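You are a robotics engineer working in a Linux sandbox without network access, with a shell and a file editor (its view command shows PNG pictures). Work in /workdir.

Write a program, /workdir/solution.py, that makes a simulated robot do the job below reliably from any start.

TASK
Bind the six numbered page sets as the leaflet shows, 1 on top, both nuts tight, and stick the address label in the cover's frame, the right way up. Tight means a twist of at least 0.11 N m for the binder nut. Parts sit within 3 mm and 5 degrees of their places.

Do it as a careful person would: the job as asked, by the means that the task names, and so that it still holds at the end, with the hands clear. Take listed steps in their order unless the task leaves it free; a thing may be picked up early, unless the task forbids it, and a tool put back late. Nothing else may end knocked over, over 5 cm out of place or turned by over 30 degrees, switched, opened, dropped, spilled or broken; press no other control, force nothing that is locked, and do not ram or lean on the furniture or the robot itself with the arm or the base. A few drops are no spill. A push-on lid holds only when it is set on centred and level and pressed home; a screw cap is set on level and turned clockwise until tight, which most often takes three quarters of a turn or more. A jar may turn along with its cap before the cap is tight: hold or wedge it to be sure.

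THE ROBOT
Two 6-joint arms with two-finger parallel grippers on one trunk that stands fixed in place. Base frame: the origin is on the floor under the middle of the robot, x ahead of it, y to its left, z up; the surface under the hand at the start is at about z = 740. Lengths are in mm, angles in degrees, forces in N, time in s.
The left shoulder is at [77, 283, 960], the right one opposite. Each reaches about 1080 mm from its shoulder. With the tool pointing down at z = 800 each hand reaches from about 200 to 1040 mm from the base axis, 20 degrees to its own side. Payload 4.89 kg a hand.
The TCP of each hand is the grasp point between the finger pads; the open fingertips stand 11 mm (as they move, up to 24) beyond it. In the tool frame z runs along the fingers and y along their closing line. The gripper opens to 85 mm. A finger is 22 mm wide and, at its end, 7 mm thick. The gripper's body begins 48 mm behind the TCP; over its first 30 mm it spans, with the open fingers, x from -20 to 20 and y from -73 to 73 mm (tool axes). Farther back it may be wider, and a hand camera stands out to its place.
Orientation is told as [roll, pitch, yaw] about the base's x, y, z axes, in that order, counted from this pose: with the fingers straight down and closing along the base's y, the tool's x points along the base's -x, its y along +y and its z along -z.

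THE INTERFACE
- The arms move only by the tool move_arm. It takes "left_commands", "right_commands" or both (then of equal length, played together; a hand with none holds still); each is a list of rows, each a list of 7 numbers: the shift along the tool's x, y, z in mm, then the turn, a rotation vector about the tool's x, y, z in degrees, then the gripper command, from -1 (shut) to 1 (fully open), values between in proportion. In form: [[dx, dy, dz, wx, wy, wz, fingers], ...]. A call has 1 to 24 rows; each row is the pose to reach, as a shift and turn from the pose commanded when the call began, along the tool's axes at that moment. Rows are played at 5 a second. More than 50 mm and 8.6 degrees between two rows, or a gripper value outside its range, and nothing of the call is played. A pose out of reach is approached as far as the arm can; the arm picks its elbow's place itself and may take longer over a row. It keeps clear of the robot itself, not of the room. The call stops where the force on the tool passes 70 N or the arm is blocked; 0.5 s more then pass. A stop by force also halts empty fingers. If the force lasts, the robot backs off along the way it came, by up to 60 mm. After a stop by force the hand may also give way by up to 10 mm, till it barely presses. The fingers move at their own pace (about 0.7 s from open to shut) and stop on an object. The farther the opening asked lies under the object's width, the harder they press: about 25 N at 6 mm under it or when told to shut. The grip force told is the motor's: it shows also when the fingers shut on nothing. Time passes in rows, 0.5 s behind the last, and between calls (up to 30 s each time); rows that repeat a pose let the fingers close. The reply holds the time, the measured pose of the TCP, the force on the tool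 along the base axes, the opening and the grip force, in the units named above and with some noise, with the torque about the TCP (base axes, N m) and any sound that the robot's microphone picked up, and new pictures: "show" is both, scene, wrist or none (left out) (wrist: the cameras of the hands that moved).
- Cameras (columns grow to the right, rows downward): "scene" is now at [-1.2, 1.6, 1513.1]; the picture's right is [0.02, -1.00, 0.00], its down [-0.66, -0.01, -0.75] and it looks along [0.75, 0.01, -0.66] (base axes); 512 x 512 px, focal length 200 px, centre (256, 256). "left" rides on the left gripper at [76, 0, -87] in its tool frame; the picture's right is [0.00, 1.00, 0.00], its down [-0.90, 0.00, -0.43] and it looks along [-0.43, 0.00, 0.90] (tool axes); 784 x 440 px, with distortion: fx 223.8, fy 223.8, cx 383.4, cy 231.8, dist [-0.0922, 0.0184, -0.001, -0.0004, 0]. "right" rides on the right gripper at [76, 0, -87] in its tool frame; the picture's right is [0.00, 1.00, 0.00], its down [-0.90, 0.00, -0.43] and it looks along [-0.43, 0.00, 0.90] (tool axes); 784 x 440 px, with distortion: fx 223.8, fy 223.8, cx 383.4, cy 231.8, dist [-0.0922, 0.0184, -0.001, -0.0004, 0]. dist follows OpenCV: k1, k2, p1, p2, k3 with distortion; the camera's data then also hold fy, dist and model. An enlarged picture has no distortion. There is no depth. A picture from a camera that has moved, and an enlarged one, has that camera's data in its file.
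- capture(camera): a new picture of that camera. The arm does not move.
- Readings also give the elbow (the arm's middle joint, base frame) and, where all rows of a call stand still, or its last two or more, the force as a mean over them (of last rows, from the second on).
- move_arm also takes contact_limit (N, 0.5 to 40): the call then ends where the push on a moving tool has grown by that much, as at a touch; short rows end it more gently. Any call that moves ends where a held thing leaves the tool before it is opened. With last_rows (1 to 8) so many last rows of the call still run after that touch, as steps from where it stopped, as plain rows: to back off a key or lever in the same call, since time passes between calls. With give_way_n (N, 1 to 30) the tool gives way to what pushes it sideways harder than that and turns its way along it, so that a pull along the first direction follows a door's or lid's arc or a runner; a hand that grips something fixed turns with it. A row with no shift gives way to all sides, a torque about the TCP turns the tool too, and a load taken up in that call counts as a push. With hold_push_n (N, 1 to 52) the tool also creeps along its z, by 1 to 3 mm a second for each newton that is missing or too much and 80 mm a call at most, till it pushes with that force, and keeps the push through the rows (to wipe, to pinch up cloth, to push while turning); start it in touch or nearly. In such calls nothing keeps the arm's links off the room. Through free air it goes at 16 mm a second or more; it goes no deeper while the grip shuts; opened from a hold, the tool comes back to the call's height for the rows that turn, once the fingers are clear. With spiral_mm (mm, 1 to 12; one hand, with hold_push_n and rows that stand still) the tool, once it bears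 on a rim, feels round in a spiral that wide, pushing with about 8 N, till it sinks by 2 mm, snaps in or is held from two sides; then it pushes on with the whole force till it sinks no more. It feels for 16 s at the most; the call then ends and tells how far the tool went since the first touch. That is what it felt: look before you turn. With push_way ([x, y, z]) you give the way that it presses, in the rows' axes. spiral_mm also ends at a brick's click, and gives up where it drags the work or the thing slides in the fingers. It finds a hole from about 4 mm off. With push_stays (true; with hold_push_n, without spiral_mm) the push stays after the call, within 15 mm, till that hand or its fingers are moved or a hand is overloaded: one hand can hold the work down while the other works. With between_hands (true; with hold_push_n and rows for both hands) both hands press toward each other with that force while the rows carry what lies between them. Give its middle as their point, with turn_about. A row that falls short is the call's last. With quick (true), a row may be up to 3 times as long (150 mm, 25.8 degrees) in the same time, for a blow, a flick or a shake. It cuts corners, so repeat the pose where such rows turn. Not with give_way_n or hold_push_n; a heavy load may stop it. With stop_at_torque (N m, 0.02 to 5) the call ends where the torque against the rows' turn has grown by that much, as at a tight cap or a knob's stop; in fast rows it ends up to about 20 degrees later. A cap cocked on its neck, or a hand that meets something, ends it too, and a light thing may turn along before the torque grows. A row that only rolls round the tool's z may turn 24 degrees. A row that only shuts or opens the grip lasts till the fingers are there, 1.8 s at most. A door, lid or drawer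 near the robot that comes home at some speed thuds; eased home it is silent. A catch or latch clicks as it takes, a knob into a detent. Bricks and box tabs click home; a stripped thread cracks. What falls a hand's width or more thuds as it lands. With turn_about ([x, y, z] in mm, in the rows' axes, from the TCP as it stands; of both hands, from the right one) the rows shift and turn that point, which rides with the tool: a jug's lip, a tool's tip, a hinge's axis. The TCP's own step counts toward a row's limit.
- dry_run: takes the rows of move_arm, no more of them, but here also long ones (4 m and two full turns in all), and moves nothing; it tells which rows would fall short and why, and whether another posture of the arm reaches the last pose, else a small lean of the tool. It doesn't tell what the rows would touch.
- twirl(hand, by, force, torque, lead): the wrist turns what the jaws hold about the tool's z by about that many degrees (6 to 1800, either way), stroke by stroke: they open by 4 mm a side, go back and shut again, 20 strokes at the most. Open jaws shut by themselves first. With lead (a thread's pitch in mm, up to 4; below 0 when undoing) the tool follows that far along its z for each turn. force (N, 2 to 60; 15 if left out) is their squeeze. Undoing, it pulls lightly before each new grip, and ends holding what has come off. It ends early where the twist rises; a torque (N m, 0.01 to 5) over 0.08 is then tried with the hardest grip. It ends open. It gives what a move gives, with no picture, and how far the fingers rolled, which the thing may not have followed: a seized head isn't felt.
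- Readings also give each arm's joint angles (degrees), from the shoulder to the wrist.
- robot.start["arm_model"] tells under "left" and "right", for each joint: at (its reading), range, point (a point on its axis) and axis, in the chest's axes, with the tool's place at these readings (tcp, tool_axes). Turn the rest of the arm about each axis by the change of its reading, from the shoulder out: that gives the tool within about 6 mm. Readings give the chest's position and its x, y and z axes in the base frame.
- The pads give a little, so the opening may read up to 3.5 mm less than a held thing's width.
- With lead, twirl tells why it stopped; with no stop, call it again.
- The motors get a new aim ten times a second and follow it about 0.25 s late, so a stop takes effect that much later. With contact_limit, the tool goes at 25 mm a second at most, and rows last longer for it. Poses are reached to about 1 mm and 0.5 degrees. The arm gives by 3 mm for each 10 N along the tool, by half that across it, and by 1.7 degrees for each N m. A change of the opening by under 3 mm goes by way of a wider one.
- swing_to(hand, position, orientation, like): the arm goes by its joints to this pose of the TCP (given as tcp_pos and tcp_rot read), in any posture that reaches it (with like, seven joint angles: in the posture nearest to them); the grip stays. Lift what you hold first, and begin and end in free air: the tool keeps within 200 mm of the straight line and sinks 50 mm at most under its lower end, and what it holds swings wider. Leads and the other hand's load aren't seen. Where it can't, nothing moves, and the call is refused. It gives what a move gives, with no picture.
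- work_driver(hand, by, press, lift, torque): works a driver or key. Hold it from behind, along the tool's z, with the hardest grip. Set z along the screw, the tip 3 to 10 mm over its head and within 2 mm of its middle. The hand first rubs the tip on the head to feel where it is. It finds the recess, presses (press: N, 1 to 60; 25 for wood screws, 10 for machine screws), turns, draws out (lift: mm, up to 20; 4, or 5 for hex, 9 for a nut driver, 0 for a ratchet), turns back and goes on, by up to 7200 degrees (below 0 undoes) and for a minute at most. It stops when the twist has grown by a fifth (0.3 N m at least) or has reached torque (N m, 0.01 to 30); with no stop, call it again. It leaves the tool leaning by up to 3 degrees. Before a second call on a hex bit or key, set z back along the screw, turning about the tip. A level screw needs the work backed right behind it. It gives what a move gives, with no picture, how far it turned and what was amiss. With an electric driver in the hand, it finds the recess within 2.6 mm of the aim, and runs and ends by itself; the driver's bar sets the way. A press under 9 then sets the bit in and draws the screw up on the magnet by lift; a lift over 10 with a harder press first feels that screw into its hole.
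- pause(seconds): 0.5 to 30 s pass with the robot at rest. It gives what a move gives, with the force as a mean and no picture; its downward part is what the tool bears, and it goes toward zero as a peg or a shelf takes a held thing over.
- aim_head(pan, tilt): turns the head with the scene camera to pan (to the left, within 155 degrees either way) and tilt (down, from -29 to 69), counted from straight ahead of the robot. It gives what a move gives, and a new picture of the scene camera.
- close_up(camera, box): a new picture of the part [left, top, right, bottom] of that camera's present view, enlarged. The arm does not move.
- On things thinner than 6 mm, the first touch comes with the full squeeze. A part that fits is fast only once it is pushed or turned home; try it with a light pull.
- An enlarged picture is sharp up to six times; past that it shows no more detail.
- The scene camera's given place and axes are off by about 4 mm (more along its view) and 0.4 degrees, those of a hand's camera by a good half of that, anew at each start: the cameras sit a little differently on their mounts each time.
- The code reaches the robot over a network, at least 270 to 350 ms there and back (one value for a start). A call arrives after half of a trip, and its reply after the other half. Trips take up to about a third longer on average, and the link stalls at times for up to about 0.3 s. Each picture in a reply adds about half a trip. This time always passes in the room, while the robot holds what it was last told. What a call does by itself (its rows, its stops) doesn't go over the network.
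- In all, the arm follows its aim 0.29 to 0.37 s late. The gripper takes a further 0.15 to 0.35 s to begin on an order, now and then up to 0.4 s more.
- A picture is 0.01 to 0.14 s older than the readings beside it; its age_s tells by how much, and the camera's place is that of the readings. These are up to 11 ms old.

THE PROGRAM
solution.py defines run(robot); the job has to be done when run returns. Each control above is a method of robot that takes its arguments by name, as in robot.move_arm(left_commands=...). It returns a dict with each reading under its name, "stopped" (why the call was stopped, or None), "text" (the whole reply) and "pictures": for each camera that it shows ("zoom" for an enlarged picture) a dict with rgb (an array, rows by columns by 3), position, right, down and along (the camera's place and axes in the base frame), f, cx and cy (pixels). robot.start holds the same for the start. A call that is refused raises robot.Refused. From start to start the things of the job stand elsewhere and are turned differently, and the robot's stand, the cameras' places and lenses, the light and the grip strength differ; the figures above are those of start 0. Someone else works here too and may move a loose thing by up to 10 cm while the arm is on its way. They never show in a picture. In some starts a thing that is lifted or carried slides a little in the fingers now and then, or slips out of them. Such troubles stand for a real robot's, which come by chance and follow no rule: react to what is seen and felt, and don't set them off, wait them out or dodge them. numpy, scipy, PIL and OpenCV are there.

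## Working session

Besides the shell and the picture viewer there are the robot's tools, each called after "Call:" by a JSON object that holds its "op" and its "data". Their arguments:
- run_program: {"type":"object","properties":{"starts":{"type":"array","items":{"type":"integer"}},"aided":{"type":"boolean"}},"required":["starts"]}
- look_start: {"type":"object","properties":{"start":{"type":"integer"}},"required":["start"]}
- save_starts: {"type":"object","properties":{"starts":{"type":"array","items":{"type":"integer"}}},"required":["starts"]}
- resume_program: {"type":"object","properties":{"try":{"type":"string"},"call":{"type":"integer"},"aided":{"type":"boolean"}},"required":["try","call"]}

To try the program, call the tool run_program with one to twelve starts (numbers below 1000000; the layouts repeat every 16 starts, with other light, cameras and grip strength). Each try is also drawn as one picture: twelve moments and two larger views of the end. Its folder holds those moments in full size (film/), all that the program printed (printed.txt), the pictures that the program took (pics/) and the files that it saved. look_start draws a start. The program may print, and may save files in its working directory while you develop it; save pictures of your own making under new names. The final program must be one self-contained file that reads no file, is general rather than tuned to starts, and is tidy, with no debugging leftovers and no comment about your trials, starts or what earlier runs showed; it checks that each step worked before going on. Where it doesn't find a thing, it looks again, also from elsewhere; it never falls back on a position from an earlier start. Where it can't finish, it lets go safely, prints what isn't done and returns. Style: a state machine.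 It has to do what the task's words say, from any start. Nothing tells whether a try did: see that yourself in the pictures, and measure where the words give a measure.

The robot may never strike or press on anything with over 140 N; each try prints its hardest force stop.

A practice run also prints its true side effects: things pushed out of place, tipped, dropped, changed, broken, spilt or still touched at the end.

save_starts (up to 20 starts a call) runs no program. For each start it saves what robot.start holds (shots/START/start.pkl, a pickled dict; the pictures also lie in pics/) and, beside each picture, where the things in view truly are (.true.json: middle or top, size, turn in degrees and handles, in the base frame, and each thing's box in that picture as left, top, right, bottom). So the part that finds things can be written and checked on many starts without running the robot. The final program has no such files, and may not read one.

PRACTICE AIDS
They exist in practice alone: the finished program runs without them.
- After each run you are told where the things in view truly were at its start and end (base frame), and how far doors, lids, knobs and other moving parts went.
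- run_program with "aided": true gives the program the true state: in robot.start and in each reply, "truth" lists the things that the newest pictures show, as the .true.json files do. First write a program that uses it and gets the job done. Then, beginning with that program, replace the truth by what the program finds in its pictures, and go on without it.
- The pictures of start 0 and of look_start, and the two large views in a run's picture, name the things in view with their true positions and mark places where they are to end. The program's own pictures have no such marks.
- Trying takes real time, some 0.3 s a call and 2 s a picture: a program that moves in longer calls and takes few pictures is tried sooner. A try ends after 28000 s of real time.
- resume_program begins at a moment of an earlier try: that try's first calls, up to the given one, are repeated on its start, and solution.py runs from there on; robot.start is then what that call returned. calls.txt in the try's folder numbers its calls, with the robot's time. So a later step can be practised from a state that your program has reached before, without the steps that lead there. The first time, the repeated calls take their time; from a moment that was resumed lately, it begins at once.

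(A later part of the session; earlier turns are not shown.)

```bash
cd /workdir; cat src/c_rig.py; cat src/z_dev.py; cat dev/exp_cover.py
```

```text
# ---------------------------------------------------------------- arms and cameras

class Rig:
    """The robot's controls in terms of poses, with what is known to stand in the way."""

    def __init__(self, robot):
        self.robot = robot
        self.now = robot.start
        self.lens = dict(robot.start["pictures"])
        self.table = {camera: table_colour(log_colours(data)) for camera, data in self.lens.items()}
        self.mount = {LEFT: level(), RIGHT: level()}
        self.head_turn = np.eye(3)      # what the head camera's given axes are off by
        self.opening = {LEFT: 85.0, RIGHT: 85.0}
        self.aim = {hand: self.pose(hand) for hand in (LEFT, RIGHT)}    # the commanded poses
        self.obstacles = {}

    def call(self, control, **arguments):
        try:
            self.now = {**self.now, **getattr(self.robot, control)(**arguments)}
        except self.robot.Refused as refusal:
            raise Setback(f"{control} was refused: {refusal}") from refusal
        return self.now

    def pose(self, hand):
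        axes = Rotation.from_euler("xyz", self.now[hand + "_tcp_rot"], degrees=True).as_matrix()
        return Pose(vec(*self.now[hand + "_tcp_pos"]), axes @ FINGERS_DOWN)

    def width(self, hand):
        return self.now[hand + "_width"]

    def force(self, hand):
        return vec(*self.now[hand + "_contact_force"])

    def torque(self, hand, about):
        lever = (self.pose(hand).p - about) / 1000
        return vec(*self.now[hand + "_ft_torque"]) + np.cross(lever, self.force(hand))

    def twist(self, hand, about):
        """The torque about the upright through a point, as the mean of several readings."""
        readings = [self.torque(hand, about)[2]]
        for _ in range(3):
            self.call("pause", seconds=0.5)
            readings.append(self.torque(hand, about)[2])
        return float(np.mean(readings))

    def play(self, hand, poses, **options):
        """Pass through poses that are a row apart. Returns why the arm stopped early, or None."""
        for first in range(0, len(poses), 24):
            batch = poses[first:first + 24]
            steps = [self.aim[hand].inverse() @ pose for pose in batch]
            rows = [[float(v) for v in (*step.p, *turn_vector(step.R), self.opening[hand] / 42.5 - 1)]
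                    for step in steps]
            stopped = self.call("move_arm", **{hand + "_commands": rows}, **options)["stopped"]
            if stopped or "hold_push_n" in options:
                self.aim[hand] = self.pose(hand)
            else:
                self.track(hand, batch[-1])
                if norm(self.pose(hand).p - batch[-1].p) > 15:
                    raise Setback(f"the {hand} arm fell short")
            if stopped:
                return stopped
        return None

    def track(self, hand, goal):
        """Keep the commanded pose true to the measured one, unless a load bends the arm."""
        bent = norm(self.force(hand)) > 3.5
        self.aim[hand] = goal.toward(self.pose(hand), 0 if bent else 0.3 if self.arrived(hand, goal) else 1)

    def arrived(self, hand, goal):
        miss = goal.inverse() @ self.pose(hand)
        return norm(miss.p) < 2.5 and norm(turn_vector(miss.R)) < 1.2

    def follow(self, hand, poses, **options):
        """Pass through poses where nothing should stop the arm."""
        stopped = self.play(hand, poses, **options)
        if stopped:
            raise Setback(stopped)

    def move(self, hand, *ways, step=45.0, rest=0):
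        self.follow(hand, route(hand, self.aim[hand], ways, step) + [ways[-1]] * rest)

    def shift(self, hand, by, **options):
        self.move(hand, self.aim[hand].moved(by), **options)

    def touch(self, hand, goal, limit, step=3.0):
        """Move gently toward a goal until something is met. Returns the way left then, else None."""
        start = self.aim[hand]
        if not self.play(hand, route(hand, start, [goal], step), contact_limit=limit):
            return None
        way = goal.p - start.p
        share = (self.pose(hand).p - start.p) @ way / (way @ way)
        self.aim[hand] = start.toward(goal, share)
        return (1 - share) * norm(way)

    def lower(self, hand, depth, limit, step=3.0):
        return self.touch(hand, self.aim[hand].moved(-depth * Z), limit, step)

    def settle(self, hand, goal, point):
        """Go to a pose in free air, making up for the arm's sideways error at a point of the tool frame."""
        if self.touch(hand, goal, 4, step=5) is not None:
            raise Setback("the part in hand met something")
        for _ in range(3):
            error = (goal.at(*point) - self.pose(hand).at(*point)) * (1, 1, 0)
            if norm(error) < 0.55 or norm(self.force(hand)) > 3.5:
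                break
            self.shift(hand, error)
        NOTE("settled", goal.at(*point) - self.pose(hand).at(*point))

    def pushing(self, hand, force):
        """The options for a call in which the hand keeps pushing straight down."""
        return {"hold_push_n": force, "push_way": [float(v) for v in -self.aim[hand].R[2]]}

    def wipe(self, hand, ways, force):
        """Slide the hand along a surface that it presses on."""
        rows = [self.aim[hand]] * 3 + route(hand, self.aim[hand], ways, 6)
        for first in range(0, len(rows), 24):
            batch = [row.at_height(self.aim[hand].p[2]) for row in rows[first:first + 24]]
            self.follow(hand, batch, **self.pushing(hand, force))

    def let_up(self, hand):
        """Lift a shut hand that has kept pushing, and whose commanded pose is therefore not known."""
        self.call("move_arm", **{hand + "_commands": [[*(18 * self.aim[hand].R[2]).tolist(), 0, 0, 0, -1]] * 2})
        self.aim[hand] = self.pose(hand)

    def feel_for_hole(self, hand):
        self.play(hand, [self.aim[hand]] * 3, spiral_mm=4, **self.pushing(hand, 6))
        NOTE(self.now["text"][-400:])

    def fingers(self, hand, opening):
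        self.opening[hand] = opening
        self.call("move_arm", **{hand + "_commands": [[0, 0, 0, 0, 0, 0, opening / 42.5 - 1]] * 2})
        return self.width(hand)

    def room(self, poses, opening, load=()):
        """The clearance of a hand at these poses; load holds spheres for what it carries."""
        return clearance(poses, np.vstack([hand_spheres(opening), *load]), self.obstacles.values())

    def in_sight(self, pose, point):
        """Whether the camera of a hand at this pose has a free view of a point."""
        line = np.array(polyline([pose.at(*CAMERA_AT), point], 8))
        return all(box.gap(line, 3) > 0 for box in self.obstacles.values())

    def travel(self, hand, goal, load=()):
        """Go to a pose by the simplest way that keeps clear of the obstacles."""
        start, home = self.aim[hand], self.home(hand)

        def raised(pose, height, back=0.0):
            return within_reach(hand, pose.at_height(max(pose.p[2], height)).moved(-back * X))

        def spare(ways):
            return self.room(route(hand, start, ways, 30), self.opening[hand], load)

        choices = [[goal]] + [[raised(start, height, back), raised(goal, height, back), goal]
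                              for height, back in ((930, 0), (1000, 60), (1080, 150))]
        choices.append([raised(start, 1080, 150), home, raised(goal, 1080, 150), goal])
        wanted = min(25, self.room([start, goal], self.opening[hand], load) - 2)
        ways = max(choices, key=lambda ways: min(wanted, spare(ways)))
        self.move(hand, *[within_reach(hand, row) for row in route(hand, start, ways, 40)[:-1]], goal)

    def home(self, hand):
        """Where a hand waits, out of the other's way and of the head camera's view."""
        return Pose(vec(560, SHOULDER[hand][1], 1220), tool_axes(0, 0, 0))

    def park(self, *hands):
        for hand in hands:
            if norm(self.pose(hand).p - self.home(hand).p) > 20:
                self.travel(hand, self.home(hand))

    def withdraw(self, hand):
        """Let go, and draw the hand back along its fingers and up into free air."""
        if self.pose(hand).p[2] < 940:
            if self.opening[hand] == 0 and self.width(hand) > 0.6:
                self.fingers(hand, self.width(hand) + 12)
            start = self.aim[hand]
            back = within_reach(hand, start @ level(z=-45))
            self.move(hand, back, within_reach(hand, back.moved(70 * Z)), step=15)

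    def viewpoint(self, hand, point, spin, distance, least_tilt):
        """A pose from which the hand's camera looks at a point."""
        sight = CAMERA_AXES @ vec(0, -0.087, 0.996)
        for farther, tilt in itertools.product((0, 40, 80, 160), range(least_tilt, 60, 3)):
            axes = tool_axes(outward(hand, point), tilt, spin)
            pose = Pose(point - axes @ (CAMERA_AT + (distance + farther) * sight), axes)
            if reachable(hand, pose, 15) and self.room([pose], 85) > 15:
                return pose
        return None

    def visit(self, hand, point, *view):
        """Bring a hand, open, to look at a point, with the other one out of the way. Returns whether it could."""
        pose = self.viewpoint(hand, point, *view)
        if pose:
            self.park(other(hand))
            self.opening[hand] = 85.0
            self.travel(hand, pose)
        return pose is not None

    def aim_head(self, pan, tilt):
        self.lens["scene"] = self.call("aim_head", pan=pan, tilt=tilt)["pictures"]["scene"]

    def head(self):
        lens = self.lens["scene"]
        axes = np.column_stack([lens["right"], lens["down"], lens["along"]])
        return Pose(vec(*lens["position"]), self.head_turn @ axes)

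    def correct_head(self, seen, measured):
        """Turn the head camera's axes so that a point it saw falls where a hand has measured it."""
        eye = self.head().p
        self.head_turn = turn(np.cross(unit(seen - eye), unit(measured - eye)), math.degrees(1)) @ self.head_turn

    def look(self, camera, point, radius):
        """An enlarged picture of what lies within a radius of a point."""
        lens = self.lens[camera]
        if camera == "scene":
            eye = self.head()
        else:
            self.call("pause", seconds=0.5)
            eye = self.pose(camera) @ Pose(CAMERA_AT, CAMERA_AXES) @ self.mount[camera]
        local = eye.inverse().at(*point)
        slope = local[:2] / local[2]
        k1, k2 = lens.get("dist", (0, 0))[:2]
        square = min(slope @ slope, 3.0)
        middle = vec(lens["cx"], lens["cy"]) + lens["f"] * slope * (1 + k1 * square + k2 * square ** 2)
        size = vec(*lens["rgb"].shape[1::-1])
        half = size * np.clip(lens["f"] * radius / local[2] / size[1], 1 / 12, 0.498)
        middle = middle.clip(half, size - half)
        box = [int(round(v)) for v in (*(middle - half), *(middle + half))]
        data = self.call("close_up", camera=camera, box=box)["pictures"]["zoom"]
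        return Picture(data, eye, self.table[camera])




# ---- dev tail
import pickle, traceback, base64
np.set_printoptions(precision=2, suppress=True, linewidth=200)
LOG = open('log.txt', 'w')
NCALL = [0]
def NOTE(*a):
    print('   #', *[round(v, 3) if isinstance(v, float) else v for v in a], file=LOG, flush=True)
_call = Rig.call
def call(self, control, **kw):
    r = _call(self, control, **kw)
    NCALL[0] += 1
    if r.get('time', 0) > 2300: raise SystemExit('too long')
    hs = [h for h in (LEFT, RIGHT) if h + '_commands' in kw]
    if hs:
        h = hs[0]
        print(NCALL[0], r['time'], h[0], len(kw[h + '_commands']), r[h + '_tcp_pos'], r[h + '_tcp_rot'], 'F', r[h + '_contact_force'], 'T', r[h + '_ft_torque'], 'w', r[h + '_width'], r[h + '_finger_force'],
              (r['stopped'] or '')[:110], *[l for l in r['text'].split('\n') if 'sound' in l.lower() or 'microphone' in l.lower()], file=LOG, flush=True)
    else:
        print(NCALL[0], r.get('time'), control, kw.get('camera', ''), *([r[kw['camera'] + k] for k in ('_tcp_pos', '_tcp_rot')] if kw.get('camera', 'scene') != 'scene' else []), file=LOG, flush=True)
    for t in self.now.pop('truth', []) if self.now is not self.robot.start else []:
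        TRUTH[t['name'], t['centre'][2] > 825] = t
        key = (t['name'], tuple(t['centre']), t['yaw'], t['tilt'])
        if key not in SEEN:
            SEEN.add(key); print('      T', *key, t['foot_top_z'], file=LOG, flush=True)
    return r
SEEN = set()
TRUTH = {}
Rig.call = call
def wrap(name):
    f = getattr(Job, name)
    def g(self):
        print('==', name, 'after call', NCALL[0], file=LOG, flush=True)
        d = {k: v for k, v in self.__dict__.items() if k not in ('rig', 'print')}
        r = {k: v for k, v in self.rig.__dict__.items() if k not in ('robot', 'now', 'lens')}
        r['lens'] = {c: {k: (v if k != 'rgb' else v.shape) for k, v in l.items()} for c, l in self.rig.lens.items()}
        with np.printoptions(precision=6, threshold=99999, linewidth=99999):
            print(NCALL[0], repr((name, d, r)).replace('\n', ' '), file=open('states.txt', 'a'))
        try:
            return f(self)
        except Setback as e:
            print('!! SETBACK', name, e, file=LOG, flush=True); raise
    g.__name__ = name
    setattr(Job, name, g)
for n in STATES if 'STATES' in globals() else 'recover finish survey calibrate find_sheet pick_sheet thread_sheet check_sheet find_feeder pick_bar set_bar check_post pick_nut right_nut set_nut turn_nut peel_label lay_label press_label inspect'.split():
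    if hasattr(Job, n): wrap(n)
array = np.array
float32 = np.float32
RESUME = None
def run(robot):
    if RESUME:
        robot.start = {**robot.pause(seconds=0.5), 'pictures': {}}
    job = Job(robot)
    if RESUME:
        NCALL[0], (name, d, r) = RESUME
        NCALL[0] += 1
        for l in r['lens'].values(): l['rgb'] = np.zeros(l['rgb'], np.uint8)
        job.__dict__.update(d); job.rig.__dict__.update(r)
        job.survey = getattr(job, name)
    job.run()

import os
RNG = np.random.default_rng(int.from_bytes(os.urandom(4), 'big'))
ATTEMPTS = 14
_set = Job.set_nut
COUNT = Counter()
def set_nut(self):
    rig = self.rig; hand, grip, _, heading = self.grasp
    COUNT['set'] += 1
    if COUNT['set'] <= 4 and rig.now['time'] < 900:
        at = self.posts.at_height(COVER_TOP + RNG.uniform(20, 45)).at(-RNG.uniform(15, 70), RNG.uniform(-65, 20), 0)
        pose = within_reach(hand, level(*at, heading) @ Pose(0 * X, turn(Y, -RNG.choice([0, 0, 25]))) @ grip)
        pose = pose.at_height(max(pose.p[2], 868))
        rig.travel(hand, corridor(hand, pose)[2], spheres_at(grip.inverse(), BINDER_NUT)); rig.move(hand, pose)
        rig.fingers(hand, 38); self.grasp = None; rig.call('pause', seconds=1.5); NOTE('DROPPED', at)
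        raise Setback('dropped')
    return _set(self)
Job.set_nut = set_nut
_let = Job.let_go
def let_go(self, kind):
    if kind is BINDER_NUT:
        COUNT['let'] += 1
        if COUNT['let'] <= 2: raise Setback('forced')
        if COUNT['let'] == 3:
            self.grasp = self.grasp._replace(grip=self.grasp.grip.moved(6.8 * X)); raise Setback('forced bad')
    return _let(self, kind)
Job.let_go = let_go
def turn_nut(self):
    self.loose = []
    return self.check_post if len(self.turned) < 2 else None
Job.turn_nut = turn_nut
```

```bash
cd /workdir; sed -n 1,450p src/d_job.py
```

```text
# ---------------------------------------------------------------- the job

# A loose part: how it is found, its sizes, where its holes are and its shape as spheres, both along its x axis.
Kind = namedtuple("Kind", "name shape least turns thick width opening holes spheres")
CLAMP_BAR = Kind("clamp bar", BAR, 1.22, 90, BAR_THICK, BAR_WIDTH, 30.0, (-POST_ASIDE, POST_ASIDE),
                 [(a, 0, 5, 9) for a in range(-66, 67, 22)])
BINDER_NUT = Kind("nut", NUT, 1.05, 0, NUT_THICK, NUT_WIDTH, 38.0, (0,), [(0, 0, 7, 10)])
ATTEMPTS = 6                        # at one step, before the job is given up
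ROLL_TILTS = range(36, -55, -15)    # the hand's tilts as it rolls a nut by a quarter turn
FINGER_MARKS = {"under one finger": -1, "under the other finger": 1}    # where a pinch met an unseen thing

# A way to hold a part: the hand, its pose counted from the part, where it takes the part,
# and the heading at which it sets it on the binder.
Grasp = namedtuple("Grasp", "hand grip pick heading")


def nearer_hand(point):
    return min((RIGHT, LEFT), key=lambda hand: norm(point - SHOULDER[hand]))


def spheres_at(pose, kind):
    return np.array([(*pose.at(*sphere[:3]), sphere[3]) for sphere in kind.spheres])


def nut_height(turned):
    """Of a nut's underside, when it has been turned that far onto its post."""
    return max(COVER_TOP + BAR_THICK, NUT_START - THREAD_PITCH * turned / 360)


def approach(hand, pose):
    """The corridor along the fingers."""
    return corridor(hand, pose, -pose.R[:, 2])


class Job:
    """The state machine. Each state does one step, checks it and returns the next state."""

    def __init__(self, robot):
        self.rig = Rig(robot)
        self.posts = None           # midway between the posts' tips, x away from the robot
        self.rack = self.slots = None
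        self.print = None           # the shape of the label's print
        self.frame = None           # the frame on the cover
        self.grasp = None           # how the part in hand is held
        self.nut_tilt = 0           # of the nut last seen: 0 if upright, 90 on its rim, 180 if overturned
        self.calibrated = False
        self.sheets_on = 0
        self.bar_on = False
        self.turned = {}            # how far the nut on each side's post has been turned
        self.loose = []             # the sides whose nuts are to be tightened, in turn
        self.label_laid = self.label_on = False

    def run(self):
        state, setbacks = self.survey, Counter()
        while state:
            try:
                state = state()
            except Setback as setback:
                print(f"{state.__name__}: {setback}")
                step = tuple(self.undone())
                setbacks[step] += 1
                if state == self.finish:
                    break
                state = self.recover if setbacks[step] < ATTEMPTS else self.finish
        undone = self.undone()
        print("Not done: " + ", ".join(undone) if undone else "The binder is bound and labelled.")

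    def undone(self):
        steps = [sheet.name for sheet in SHEETS[self.sheets_on:]] + ["clamp bar"] * (not self.bar_on)
        steps += ["nut"] * (2 - len(self.turned)) + ["tightening"] * bool(self.loose)
        return steps + ["label"] * (not self.label_on)

    def next_step(self):
        if not self.calibrated:
            return self.survey
        if self.sheets_on < len(SHEETS):
            return self.thread_sheet if self.grasp else self.pick_sheet
        if not self.bar_on:
            return self.set_bar if self.grasp else self.pick_bar
        if self.loose or len(self.turned) < 2:
            return self.check_post if not self.grasp else self.right_nut if self.nut_tilt else self.set_nut
        if not self.label_laid:
            return self.lay_label if self.grasp else self.peel_label
        return self.finish if self.label_on else self.press_label

    def recover(self):
        """Take stock of what is in hand, draw empty hands back and go on from there."""
        rig = self.rig
        rig.call("pause", seconds=1.0)
        if self.grasp and len(self.turned) < 2 and rig.width(self.grasp.hand) < 0.9:
            print("The part has slipped out of the fingers.")
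            self.grasp = None
        for hand in (LEFT, RIGHT):
            if not (self.grasp and self.grasp.hand == hand):
                rig.withdraw(hand)
            elif rig.pose(hand).p[2] > COVER_TOP:
                rig.move(hand, within_reach(hand, rig.aim[hand].moved(25 * Z)), step=5)
        return self.find_sheet if self.next_step() == self.pick_sheet else self.next_step()

    def finish(self):
        """Set down whatever is still in hand, and put both hands out of the way."""
        rig = self.rig
        if self.grasp:
            rig.lower(self.grasp.hand, rig.pose(self.grasp.hand).p[2] - TABLE, 4, step=5)
        for hand in (LEFT, RIGHT):
            rig.withdraw(hand)
        rig.park(LEFT, RIGHT)
        return None

    # ------------------------------------------------------------ finding things

    def overviews(self):
        """Groups of pictures of the table, with the point each one shows: from the head, then from the hands."""
        rig = self.rig
        rig.park(LEFT, RIGHT)
        points = [vec(860, y, 770) for y in (-500, -150, 200, 500)]
        yield [(rig.look("scene", point, 330), point) for point in points]
        middle = self.posts.p[1] if self.posts else 0.0
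        for x, aside in ((980, -30), (900, -330), (700, -150), (900, 300), (700, 200), (780, -560)):
            point = vec(x, middle + aside, TABLE)
            hand = nearer_hand(point)
            if rig.visit(hand, point, -150, 400, 24):
                yield [(rig.look(hand, point, 260), point)]

    def candidates(self, shape, height, angles, least):
        """Places on the table that look like a shape, the likeliest of each group of pictures first."""
        for group in self.overviews():
            hits = [hit for picture, point in group
                    for hit in find(picture, shape, level(*point[:2], height), (290, 250), angles, 3)]
            for hit in sorted(hits, key=lambda hit: -hit.score)[:4]:
                if hit.score > least:
                    NOTE("candidate", hit.score, hit.pose.p, hit.pose.yaw)
                    yield hit.pose

    def survey(self):
        rig = self.rig
        for hand in (LEFT, RIGHT):
            rig.move(hand, within_reach(hand, rig.aim[hand].at_height(1160)), rig.home(hand))
        rig.aim_head(0, 42)
        binder = next(self.candidates(BINDER, BACK_COVER, span(15, 1), 0.5), None)
        if not binder:
            raise Setback("the binder is not in sight")
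        self.set_posts(binder.at_height(POST_RIM) @ level(POST_BEHIND))
        self.find_leaflet()
        for side in (1, -1):
            around = binder @ level(-100, 310 * side)
            rack = find_rack(rig.look("scene", around.at(100, 0, 80), 300), around, (130, 170))
            if rack:
                self.set_rack(*rack)
                return self.calibrate
        raise Setback("the rack's tabs are not in sight")

    def find_leaflet(self):
        """The leaflet stands behind the binder, leaning back."""
        behind = (self.posts @ level(160)).at_height(TABLE)
        foot = find(self.rig.look("scene", behind.p, 420), LEAFLET, behind, (120, 220), span(30, 3))[0]
        if foot.score > 0.5:
            self.rig.obstacles["leaflet"] = Box(foot.pose @ Pose(vec(58, 0, 128), turn(Y, 20)), vec(15, 215, 145))

    def set_posts(self, posts):
        self.posts = posts
        self.rig.obstacles.update(cradle=block(posts, 29, -90, 122, 808),
                                  stack=block(posts, 14, -154, 107, COVER_TOP + 1, 795),
                                  bar=block(posts, 9, -9, 75, COVER_TOP + BAR_THICK),
                                  posts=block(posts, 12, -12, 54, 843))

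    def set_rack(self, rack, slots):
        self.rack, self.slots = rack, slots
        full = self.sheets_on < len(SHEETS)
        self.rig.obstacles["rack"] = block(rack, 230, -30, 108 if full else 75, 936 if full else 815)

    def rack_views(self):
        """Pictures of the sheets' tabs: from the left hand, then from the head."""
        rig = self.rig
        middle = self.rack.at_height(915).at(3 * SLOT_PITCH, 0, 0)
        rig.travel(LEFT, Pose(middle + self.rack.R @ vec(-170, 0, 165), tool_axes(self.rack.yaw, 10, 0)))
        rig.fingers(LEFT, 85.0)
        yield rig.look(LEFT, middle, 130)
        rig.park(LEFT)
        yield rig.look("scene", middle, 200)

    def calibrate(self):
        """Learn how each hand's camera sits, and with it the exact places of the posts and the rack."""
        rig = self.rig
        from_head = self.posts
        self.calibrate_camera(LEFT)
        rig.correct_head(*[posts.at(-POST_BEHIND, 0, BACK_COVER - POST_RIM) for posts in (from_head, self.posts)])
        self.set_rack(self.rack.moved(self.posts.p - from_head.p), self.slots)
        rack = find_rack(next(self.rack_views()), self.rack, (45, 45))
        if not rack or rack[1] != self.slots:
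            raise Setback("the head and the hand read the tabs differently")
        self.set_rack(*rack)
        rig.park(LEFT)
        self.find_leaflet()
        self.calibrate_camera(RIGHT)
        self.calibrated = True
        return self.pick_sheet

    def calibrate_camera(self, hand):
        """Look at the posts from several sides, until three views agree."""
        rig = self.rig
        rig.mount[hand] = level()
        sightings = []
        for view in ((90, 165, 15), (-90, 165, 15), WATCHING, (-60, 190, 21), (60, 190, 21), (130, 220, 27)):
            if not rig.visit(hand, self.posts.p, *view):
                continue
            picture = rig.look(hand, self.posts.p, 55 if sightings else 70)
            tips = find_post_tips(picture, self.posts, 16 if sightings else 25)
            if not tips:
                continue
            self.set_posts(pair_pose(*tips, Z))
            for earlier in itertools.combinations(sightings, 2):
                fit = fit_mount([*earlier, (picture.camera, tips)], self.posts)
                if fit:
                    rig.mount[hand] = fit[0]
                    self.set_posts(fit[1])
                    return
            sightings.append((picture.camera, tips))
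        raise Setback("the posts are not in sight")

    def follow_posts(self, picture):
        """The binder has some play in its cradle, so the posts are measured anew for each part."""
        tips = find_post_tips(picture, self.posts, 6)
        NOTE("posts", tips and pair_pose(*tips, Z).p - self.posts.p, tips and norm(tips[1] - tips[0]))
        if tips and abs(norm(tips[1] - tips[0]) - 2 * POST_ASIDE) < 1.5:
            self.set_posts(pair_pose(*tips, Z))

    # ------------------------------------------------------------ page sets and cover

    def over_posts(self, height, behind=0.0):
        """A sheet's pose with its holes at a height over the posts and its held edge raised."""
        return self.posts.at_height(height) @ Pose(behind * X, turn(Y, 13))

    def watch_posts(self):
        """Have the right hand look down on the posts."""
        rig = self.rig
        view = rig.viewpoint(RIGHT, self.posts.p, *WATCHING)
        if norm(view.p - rig.pose(RIGHT).p) > 25:
            rig.travel(RIGHT, view)

    def find_sheet(self):
        """Look for a sheet that was missed or lost: in the rack, and if it is not there, on the binder."""
        for picture in self.rack_views():
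            slot = find_slot(picture, self.rack, SHEETS[self.sheets_on], self.slots[:self.sheets_on + 1])
            if slot is not None:
                self.slots[self.sheets_on] = slot
                return self.pick_sheet
        return self.check_sheet

    def pick_sheet(self):
        rig = self.rig
        self.watch_posts()
        slot = self.slots[self.sheets_on]
        top = (self.rack @ level(slot * SLOT_PITCH - 2)).at_height(FIRST_SLOT_TOP + slot * SLOT_RISE)
        standing = top @ Pose((HOLE_INSET - SHEET_DEPTH) * Z, turn(Y, 90))

        def lifted(shift, lean):
            foot = standing.at(HOLE_INSET, 0, 0) + top.R @ shift
            return Pose(foot, top.R @ turn(Y, 90 - lean)) @ level(-HOLE_INSET)

        for aslant in (0, 10, 20, 30):
            axes = turn(X, -aslant) @ tool_axes(0, 0, 90)
            pick = top @ Pose(-18.5 * Z - FINGERTIP * axes[:, 2], axes)
            if reachable(LEFT, lifted(20 * Z, 1.5) @ standing.inverse() @ pick, 8):
                break
        hovers = [top @ Pose(shift, turn(Y, -lean)) @ top.inverse() @ pick
                  for shift, lean in ((vec(-30, 0, 95), 18), (vec(0, 0, 42), 6))]
        rig.opening[LEFT] = 22.0
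        rig.travel(LEFT, within_reach(LEFT, hovers[0]))
        rig.move(LEFT, hovers[1])
        if rig.touch(LEFT, pick, 8, step=15) is not None:
            raise Setback("the fingers met something over the rack")
        if not 0.9 < rig.fingers(LEFT, 0) < 4.5:
            raise Setback("no sheet is between the fingers")
        self.grasp = Grasp(LEFT, standing.inverse() @ rig.pose(LEFT), pick, self.posts.yaw)
        ways = [lifted(vec(*shift), lean) for shift, lean in (
            ((0, 0, 20), 1.5), ((0, 0, 44), 4), ((6, 0, 80), 10), ((5, 0, 125), 25), ((0, 0, 185), 45))]
        ways += [self.posts.at_height(height) @ Pose(vec(x, y, 0), turn(Y, slope))
                 for x, y, height, slope in ((-175, 200, 970, 25), (-175, 60, 950, 14), (-130, 0, 875, 13))]
        ways.append(self.over_posts(857, -34))
        rig.move(LEFT, *[within_reach(LEFT, way @ self.grasp.grip) for way in ways])
        return self.thread_sheet

    def measure_sheet(self):
        """Hold the sheet just short of the posts, and see where both are. Returns the grip."""
        rig = self.rig
        hover = self.over_posts(855, -34) @ self.grasp.grip
        if norm(hover.p - rig.pose(LEFT).p) > 8:
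            rig.move(LEFT, rig.aim[LEFT].at_height(hover.p[2]), hover, step=10)
        face = rig.pose(LEFT) @ self.grasp.grip.inverse() @ level(z=SHEET_THICK / 2)
        picture = rig.look(RIGHT, (face.p + self.posts.p) / 2, 65)
        self.follow_posts(picture)
        holes = find_holes(picture, face @ level(4), 16, 10, range(-3, 22, 3))
        if not holes:
            raise Setback("the sheet's holes are not in sight")
        NOTE("holes", holes.p - face.p, holes.yaw - face.yaw)
        self.grasp = self.grasp._replace(grip=(holes @ level(z=-SHEET_THICK / 2)).inverse() @ rig.pose(LEFT))
        return self.grasp.grip

    def thread_sheet(self):
        rig = self.rig
        self.watch_posts()
        for offset in ((0, 0), (0, 0), (-1.3, 0), (1.3, 0), (0, 1.3), (0, -1.3)):
            grip = self.measure_sheet()
            rig.move(LEFT, self.over_posts(846, -22) @ grip, self.over_posts(844, -12) @ grip)
            rig.settle(LEFT, self.over_posts(840.5) @ level(*offset) @ grip, grip.inverse().p)
            free = rig.torque(LEFT, rig.pose(LEFT).p)
            rig.shift(LEFT, -14 * Z, step=3, rest=2)
            if abs((rig.torque(LEFT, rig.pose(LEFT).p) - free) @ self.posts.R[:, 1]) < 0.15:
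                break
        else:
            raise Setback("the holes do not go over the posts")
        low = self.over_posts(BACK_COVER + self.sheets_on * SHEET_THICK + 2.5)
        rig.shift(LEFT, (low.p[2] - 826.5) * Z, step=4)
        rig.fingers(LEFT, 10)
        self.grasp = None
        clear = low @ level(-50) @ grip
        rig.move(LEFT, clear, step=10)
        raised = self.posts.R @ turn(Y, 15) @ self.posts.R.T @ clear.R
        rig.move(LEFT, Pose(clear.p + self.posts.R @ vec(-90, 60, 100), raised))
        return self.check_sheet

    def check_sheet(self):
        self.watch_posts()
        sheet = SHEETS[self.sheets_on]
        height = BACK_COVER + (self.sheets_on + 1) * SHEET_THICK
        place = (self.posts @ level(HOLE_INSET - SHEET_DEPTH / 2)).at_height(height)
        picture = self.rig.look(RIGHT, place.p, 125)
        hit = find(picture, lying(sheet), place, 15, span(6, 1))[0]
        NOTE("sheet", sheet.name, hit.score, hit.pose.p - place.p, hit.pose.yaw - place.yaw)
        if hit.score < 0.35 or norm(hit.pose.p - place.p) > 5:
            raise Setback(f"{sheet.name} does not lie in its place")
        self.follow_posts(picture)
        self.sheets_on += 1
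        self.set_rack(self.rack, self.slots)
        return self.next_step()

    # ------------------------------------------------------------ picking loose parts

    def labels(self):
        """Places where the label may lie on its feeder, each taken as an obstacle in its turn."""
        for label in self.candidates(LABEL, LABEL_ON_FEEDER, span(60, 3), 0.6):
            self.set_feeder(label)
            yield label

    def set_feeder(self, label):
        self.rig.obstacles.update(feeder=block(label, 112, -14, 62, LABEL_ON_FEEDER), label=Box(label, vec(36, 52, 2)))

    def measure(self, kind, hand, guess, reach):
        """The exact pose of a part's underside within reach of a guess, or None."""
        picture = self.rig.look(hand, guess.p, kind.shape.half[0] / 2 + reach + 10)
        face = guess.moved((kind.thick - 2) * Z)
        rough = find(picture, against_ground(kind.shape, guess), face, reach, span(kind.turns, 3))[0]
        NOTE(kind.name, rough.score, rough.pose.p)
        if rough.score < 1.0:
            return None
        if kind is CLAMP_BAR:
            holes = find_holes(picture, rough.pose @ level(z=2, yaw=-90), 14, 5)
            return holes and holes.at_height(guess.p[2]) @ level(yaw=90)
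        found = find_nut(picture, rough.pose @ level(z=2))
        if not found:
            return None
        self.nut_tilt, nut = found
        NOTE("found", self.nut_tilt, nut.p, nut.yaw)
        return nut.at_height(guess.p[2])

    def guesses(self, kind):
        """Places where a part may lie. A nut that has fallen onto the cover comes before those on the table."""
        rig, rise = self.rig, 0.7 * kind.thick
        cover = (self.posts @ level(-83)).at_height(COVER_TOP + rise)
        if kind is BINDER_NUT and rig.visit(RIGHT, cover.p, *WATCHING):
            hit = find(rig.look(RIGHT, cover.p, 125), against_ground(NUT, cover), cover, (62, 104))[0]
            NOTE("on cover", hit.score, hit.pose.p)
            if hit.score > kind.least:
                rig.obstacles["stack"] = block(self.posts, 14, -154, 107, COVER_TOP - 11, 795)  # admits the fingertips
                yield hit.pose.at_height(COVER_TOP)
        for place in self.candidates(kind.shape, TABLE + rise, span(kind.turns, 3), kind.least):
            yield place.at_height(TABLE)

    def locate(self, kind):
        """Search for a part, and make sure of it with a close look."""
        for guess in self.guesses(kind):
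            hand = nearer_hand(guess.p)
            for view in ((-150, 229, 27), (0, 229, 9)):
                part = self.rig.visit(hand, guess.p, *view) and self.measure(kind, hand, guess, 45)
                if part:
                    return part
        raise Setback(f"the {kind.name} is not to be found")

    def side(self):
        """The side, left being positive, of the post whose nut is being worked on."""
        return self.loose[0] if self.loose else 1 if -1 in self.turned else -1

    def seat(self, kind, heading):
        """Where the bar or the next nut is to be set on."""
        if kind is CLAMP_BAR:
            return level(*self.posts.p[:2], COVER_TOP, heading)
        return level(*self.posts.at(0, POST_ASIDE * self.side(), 0)[:2], NUT_START, heading)

    def can_reach(self, hand, pose):
        """Whether the arm gets to a pose with its forearm clear of the table."""
        x, _, z = posture(hand, pose)[2]
        return reachable(hand, pose) and (z > TABLE + 80 or x < self.posts.p[0] - TABLE_EDGE - 80)

    def pinches(self, kind, part):
        """Ways to pinch a part, the handiest first: the hand, the grip, the part's pose and headings to set it on."""
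        if kind is CLAMP_BAR:
            for tilt, hand, end in itertools.product((15, 5, 25, 35), (RIGHT, LEFT), (0, 180)):
                yield hand, pinch(tilt, 180), part @ level(yaw=end), self.posts.yaw + vec(90, -90)
            return
        choices = itertools.product((RIGHT, LEFT), (0, 10, 18, 25, 32, 40, 48, 56), (0, 180), span(165, 15))
        for hand, tilt, spin, aside in sorted(
                choices, key=lambda c: c[1] + abs(c[3]) / 10 + c[2] / 40 + 12 * (c[0] == LEFT)):
            askew = outward(hand, part.p) + aside - part.yaw
            if self.nut_tilt != 90 or abs(math.remainder(askew, 180)) <= 7.5:
                yield (hand, level(yaw=askew) @ pinch(tilt, spin), part,
                       outward(hand, self.seat(kind, 0).p) - askew + vec(0, -25, 25))

    def plan_pick(self, kind, part):
        """The first pinch that the arm reaches with room to spare, else the roomiest; or None."""
        rig = self.rig
        best, best_room = None, 5.0
        for hand, grip, lying_at, headings in self.pinches(kind, part):
            ways = approach(hand, lying_at @ grip)
            headings = [heading for heading in headings
                        if all(reachable(hand, (self.seat(kind, heading) @ grip).moved(rise * Z)) for rise in (0, 28))]
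            if (headings and all(self.can_reach(hand, way) for way in ways[:2])
                    and all(rig.in_sight(ways[2], part.at(hole, 0, kind.thick)) for hole in kind.holes)):
                rows = [ways[0], *route(hand, ways[0], ways[1:], 15)]
                room = min(rig.room(rows, kind.opening), rig.room(rows, 0, spheres_at(grip.inverse(), kind)) + 5)
                if room > best_room:
                    best, best_room = Grasp(hand, grip, ways[0], headings[0]), room
            if best_room > 10:
                break
        return best

    def drag_paths(self, kind, part):
        """Shifts that slide a part into the open: back from the binder, along it, then any way."""
        if part.p[2] > BACK_COVER:
            yield np.array([0 * X, -45 * X])
            return
        spheres, boxes = spheres_at(level(), kind) * (1, 1, 1, 0.8), self.rig.obstacles.values()
        paths = [np.cumsum([0 * X, back * X, aside * Y, length * turn(Z, angle) @ X], axis=0)
                 for back, aside, length, angle in itertools.product(
                     (0, 55), span(320, 64), (70, 110, 150), range(0, 360, 20))]
        paths.sort(key=lambda path: np.linalg.norm(np.diff(path, axis=0), axis=1).sum()
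                   + 10 * max(880, norm((part.p + path[-1] - SHOULDER[RIGHT])[:2])))
        least = min(5, clearance([part], spheres, boxes) - 1)
        for path in paths:
            places = [part.moved(shift) for shift in polyline(path)]
```

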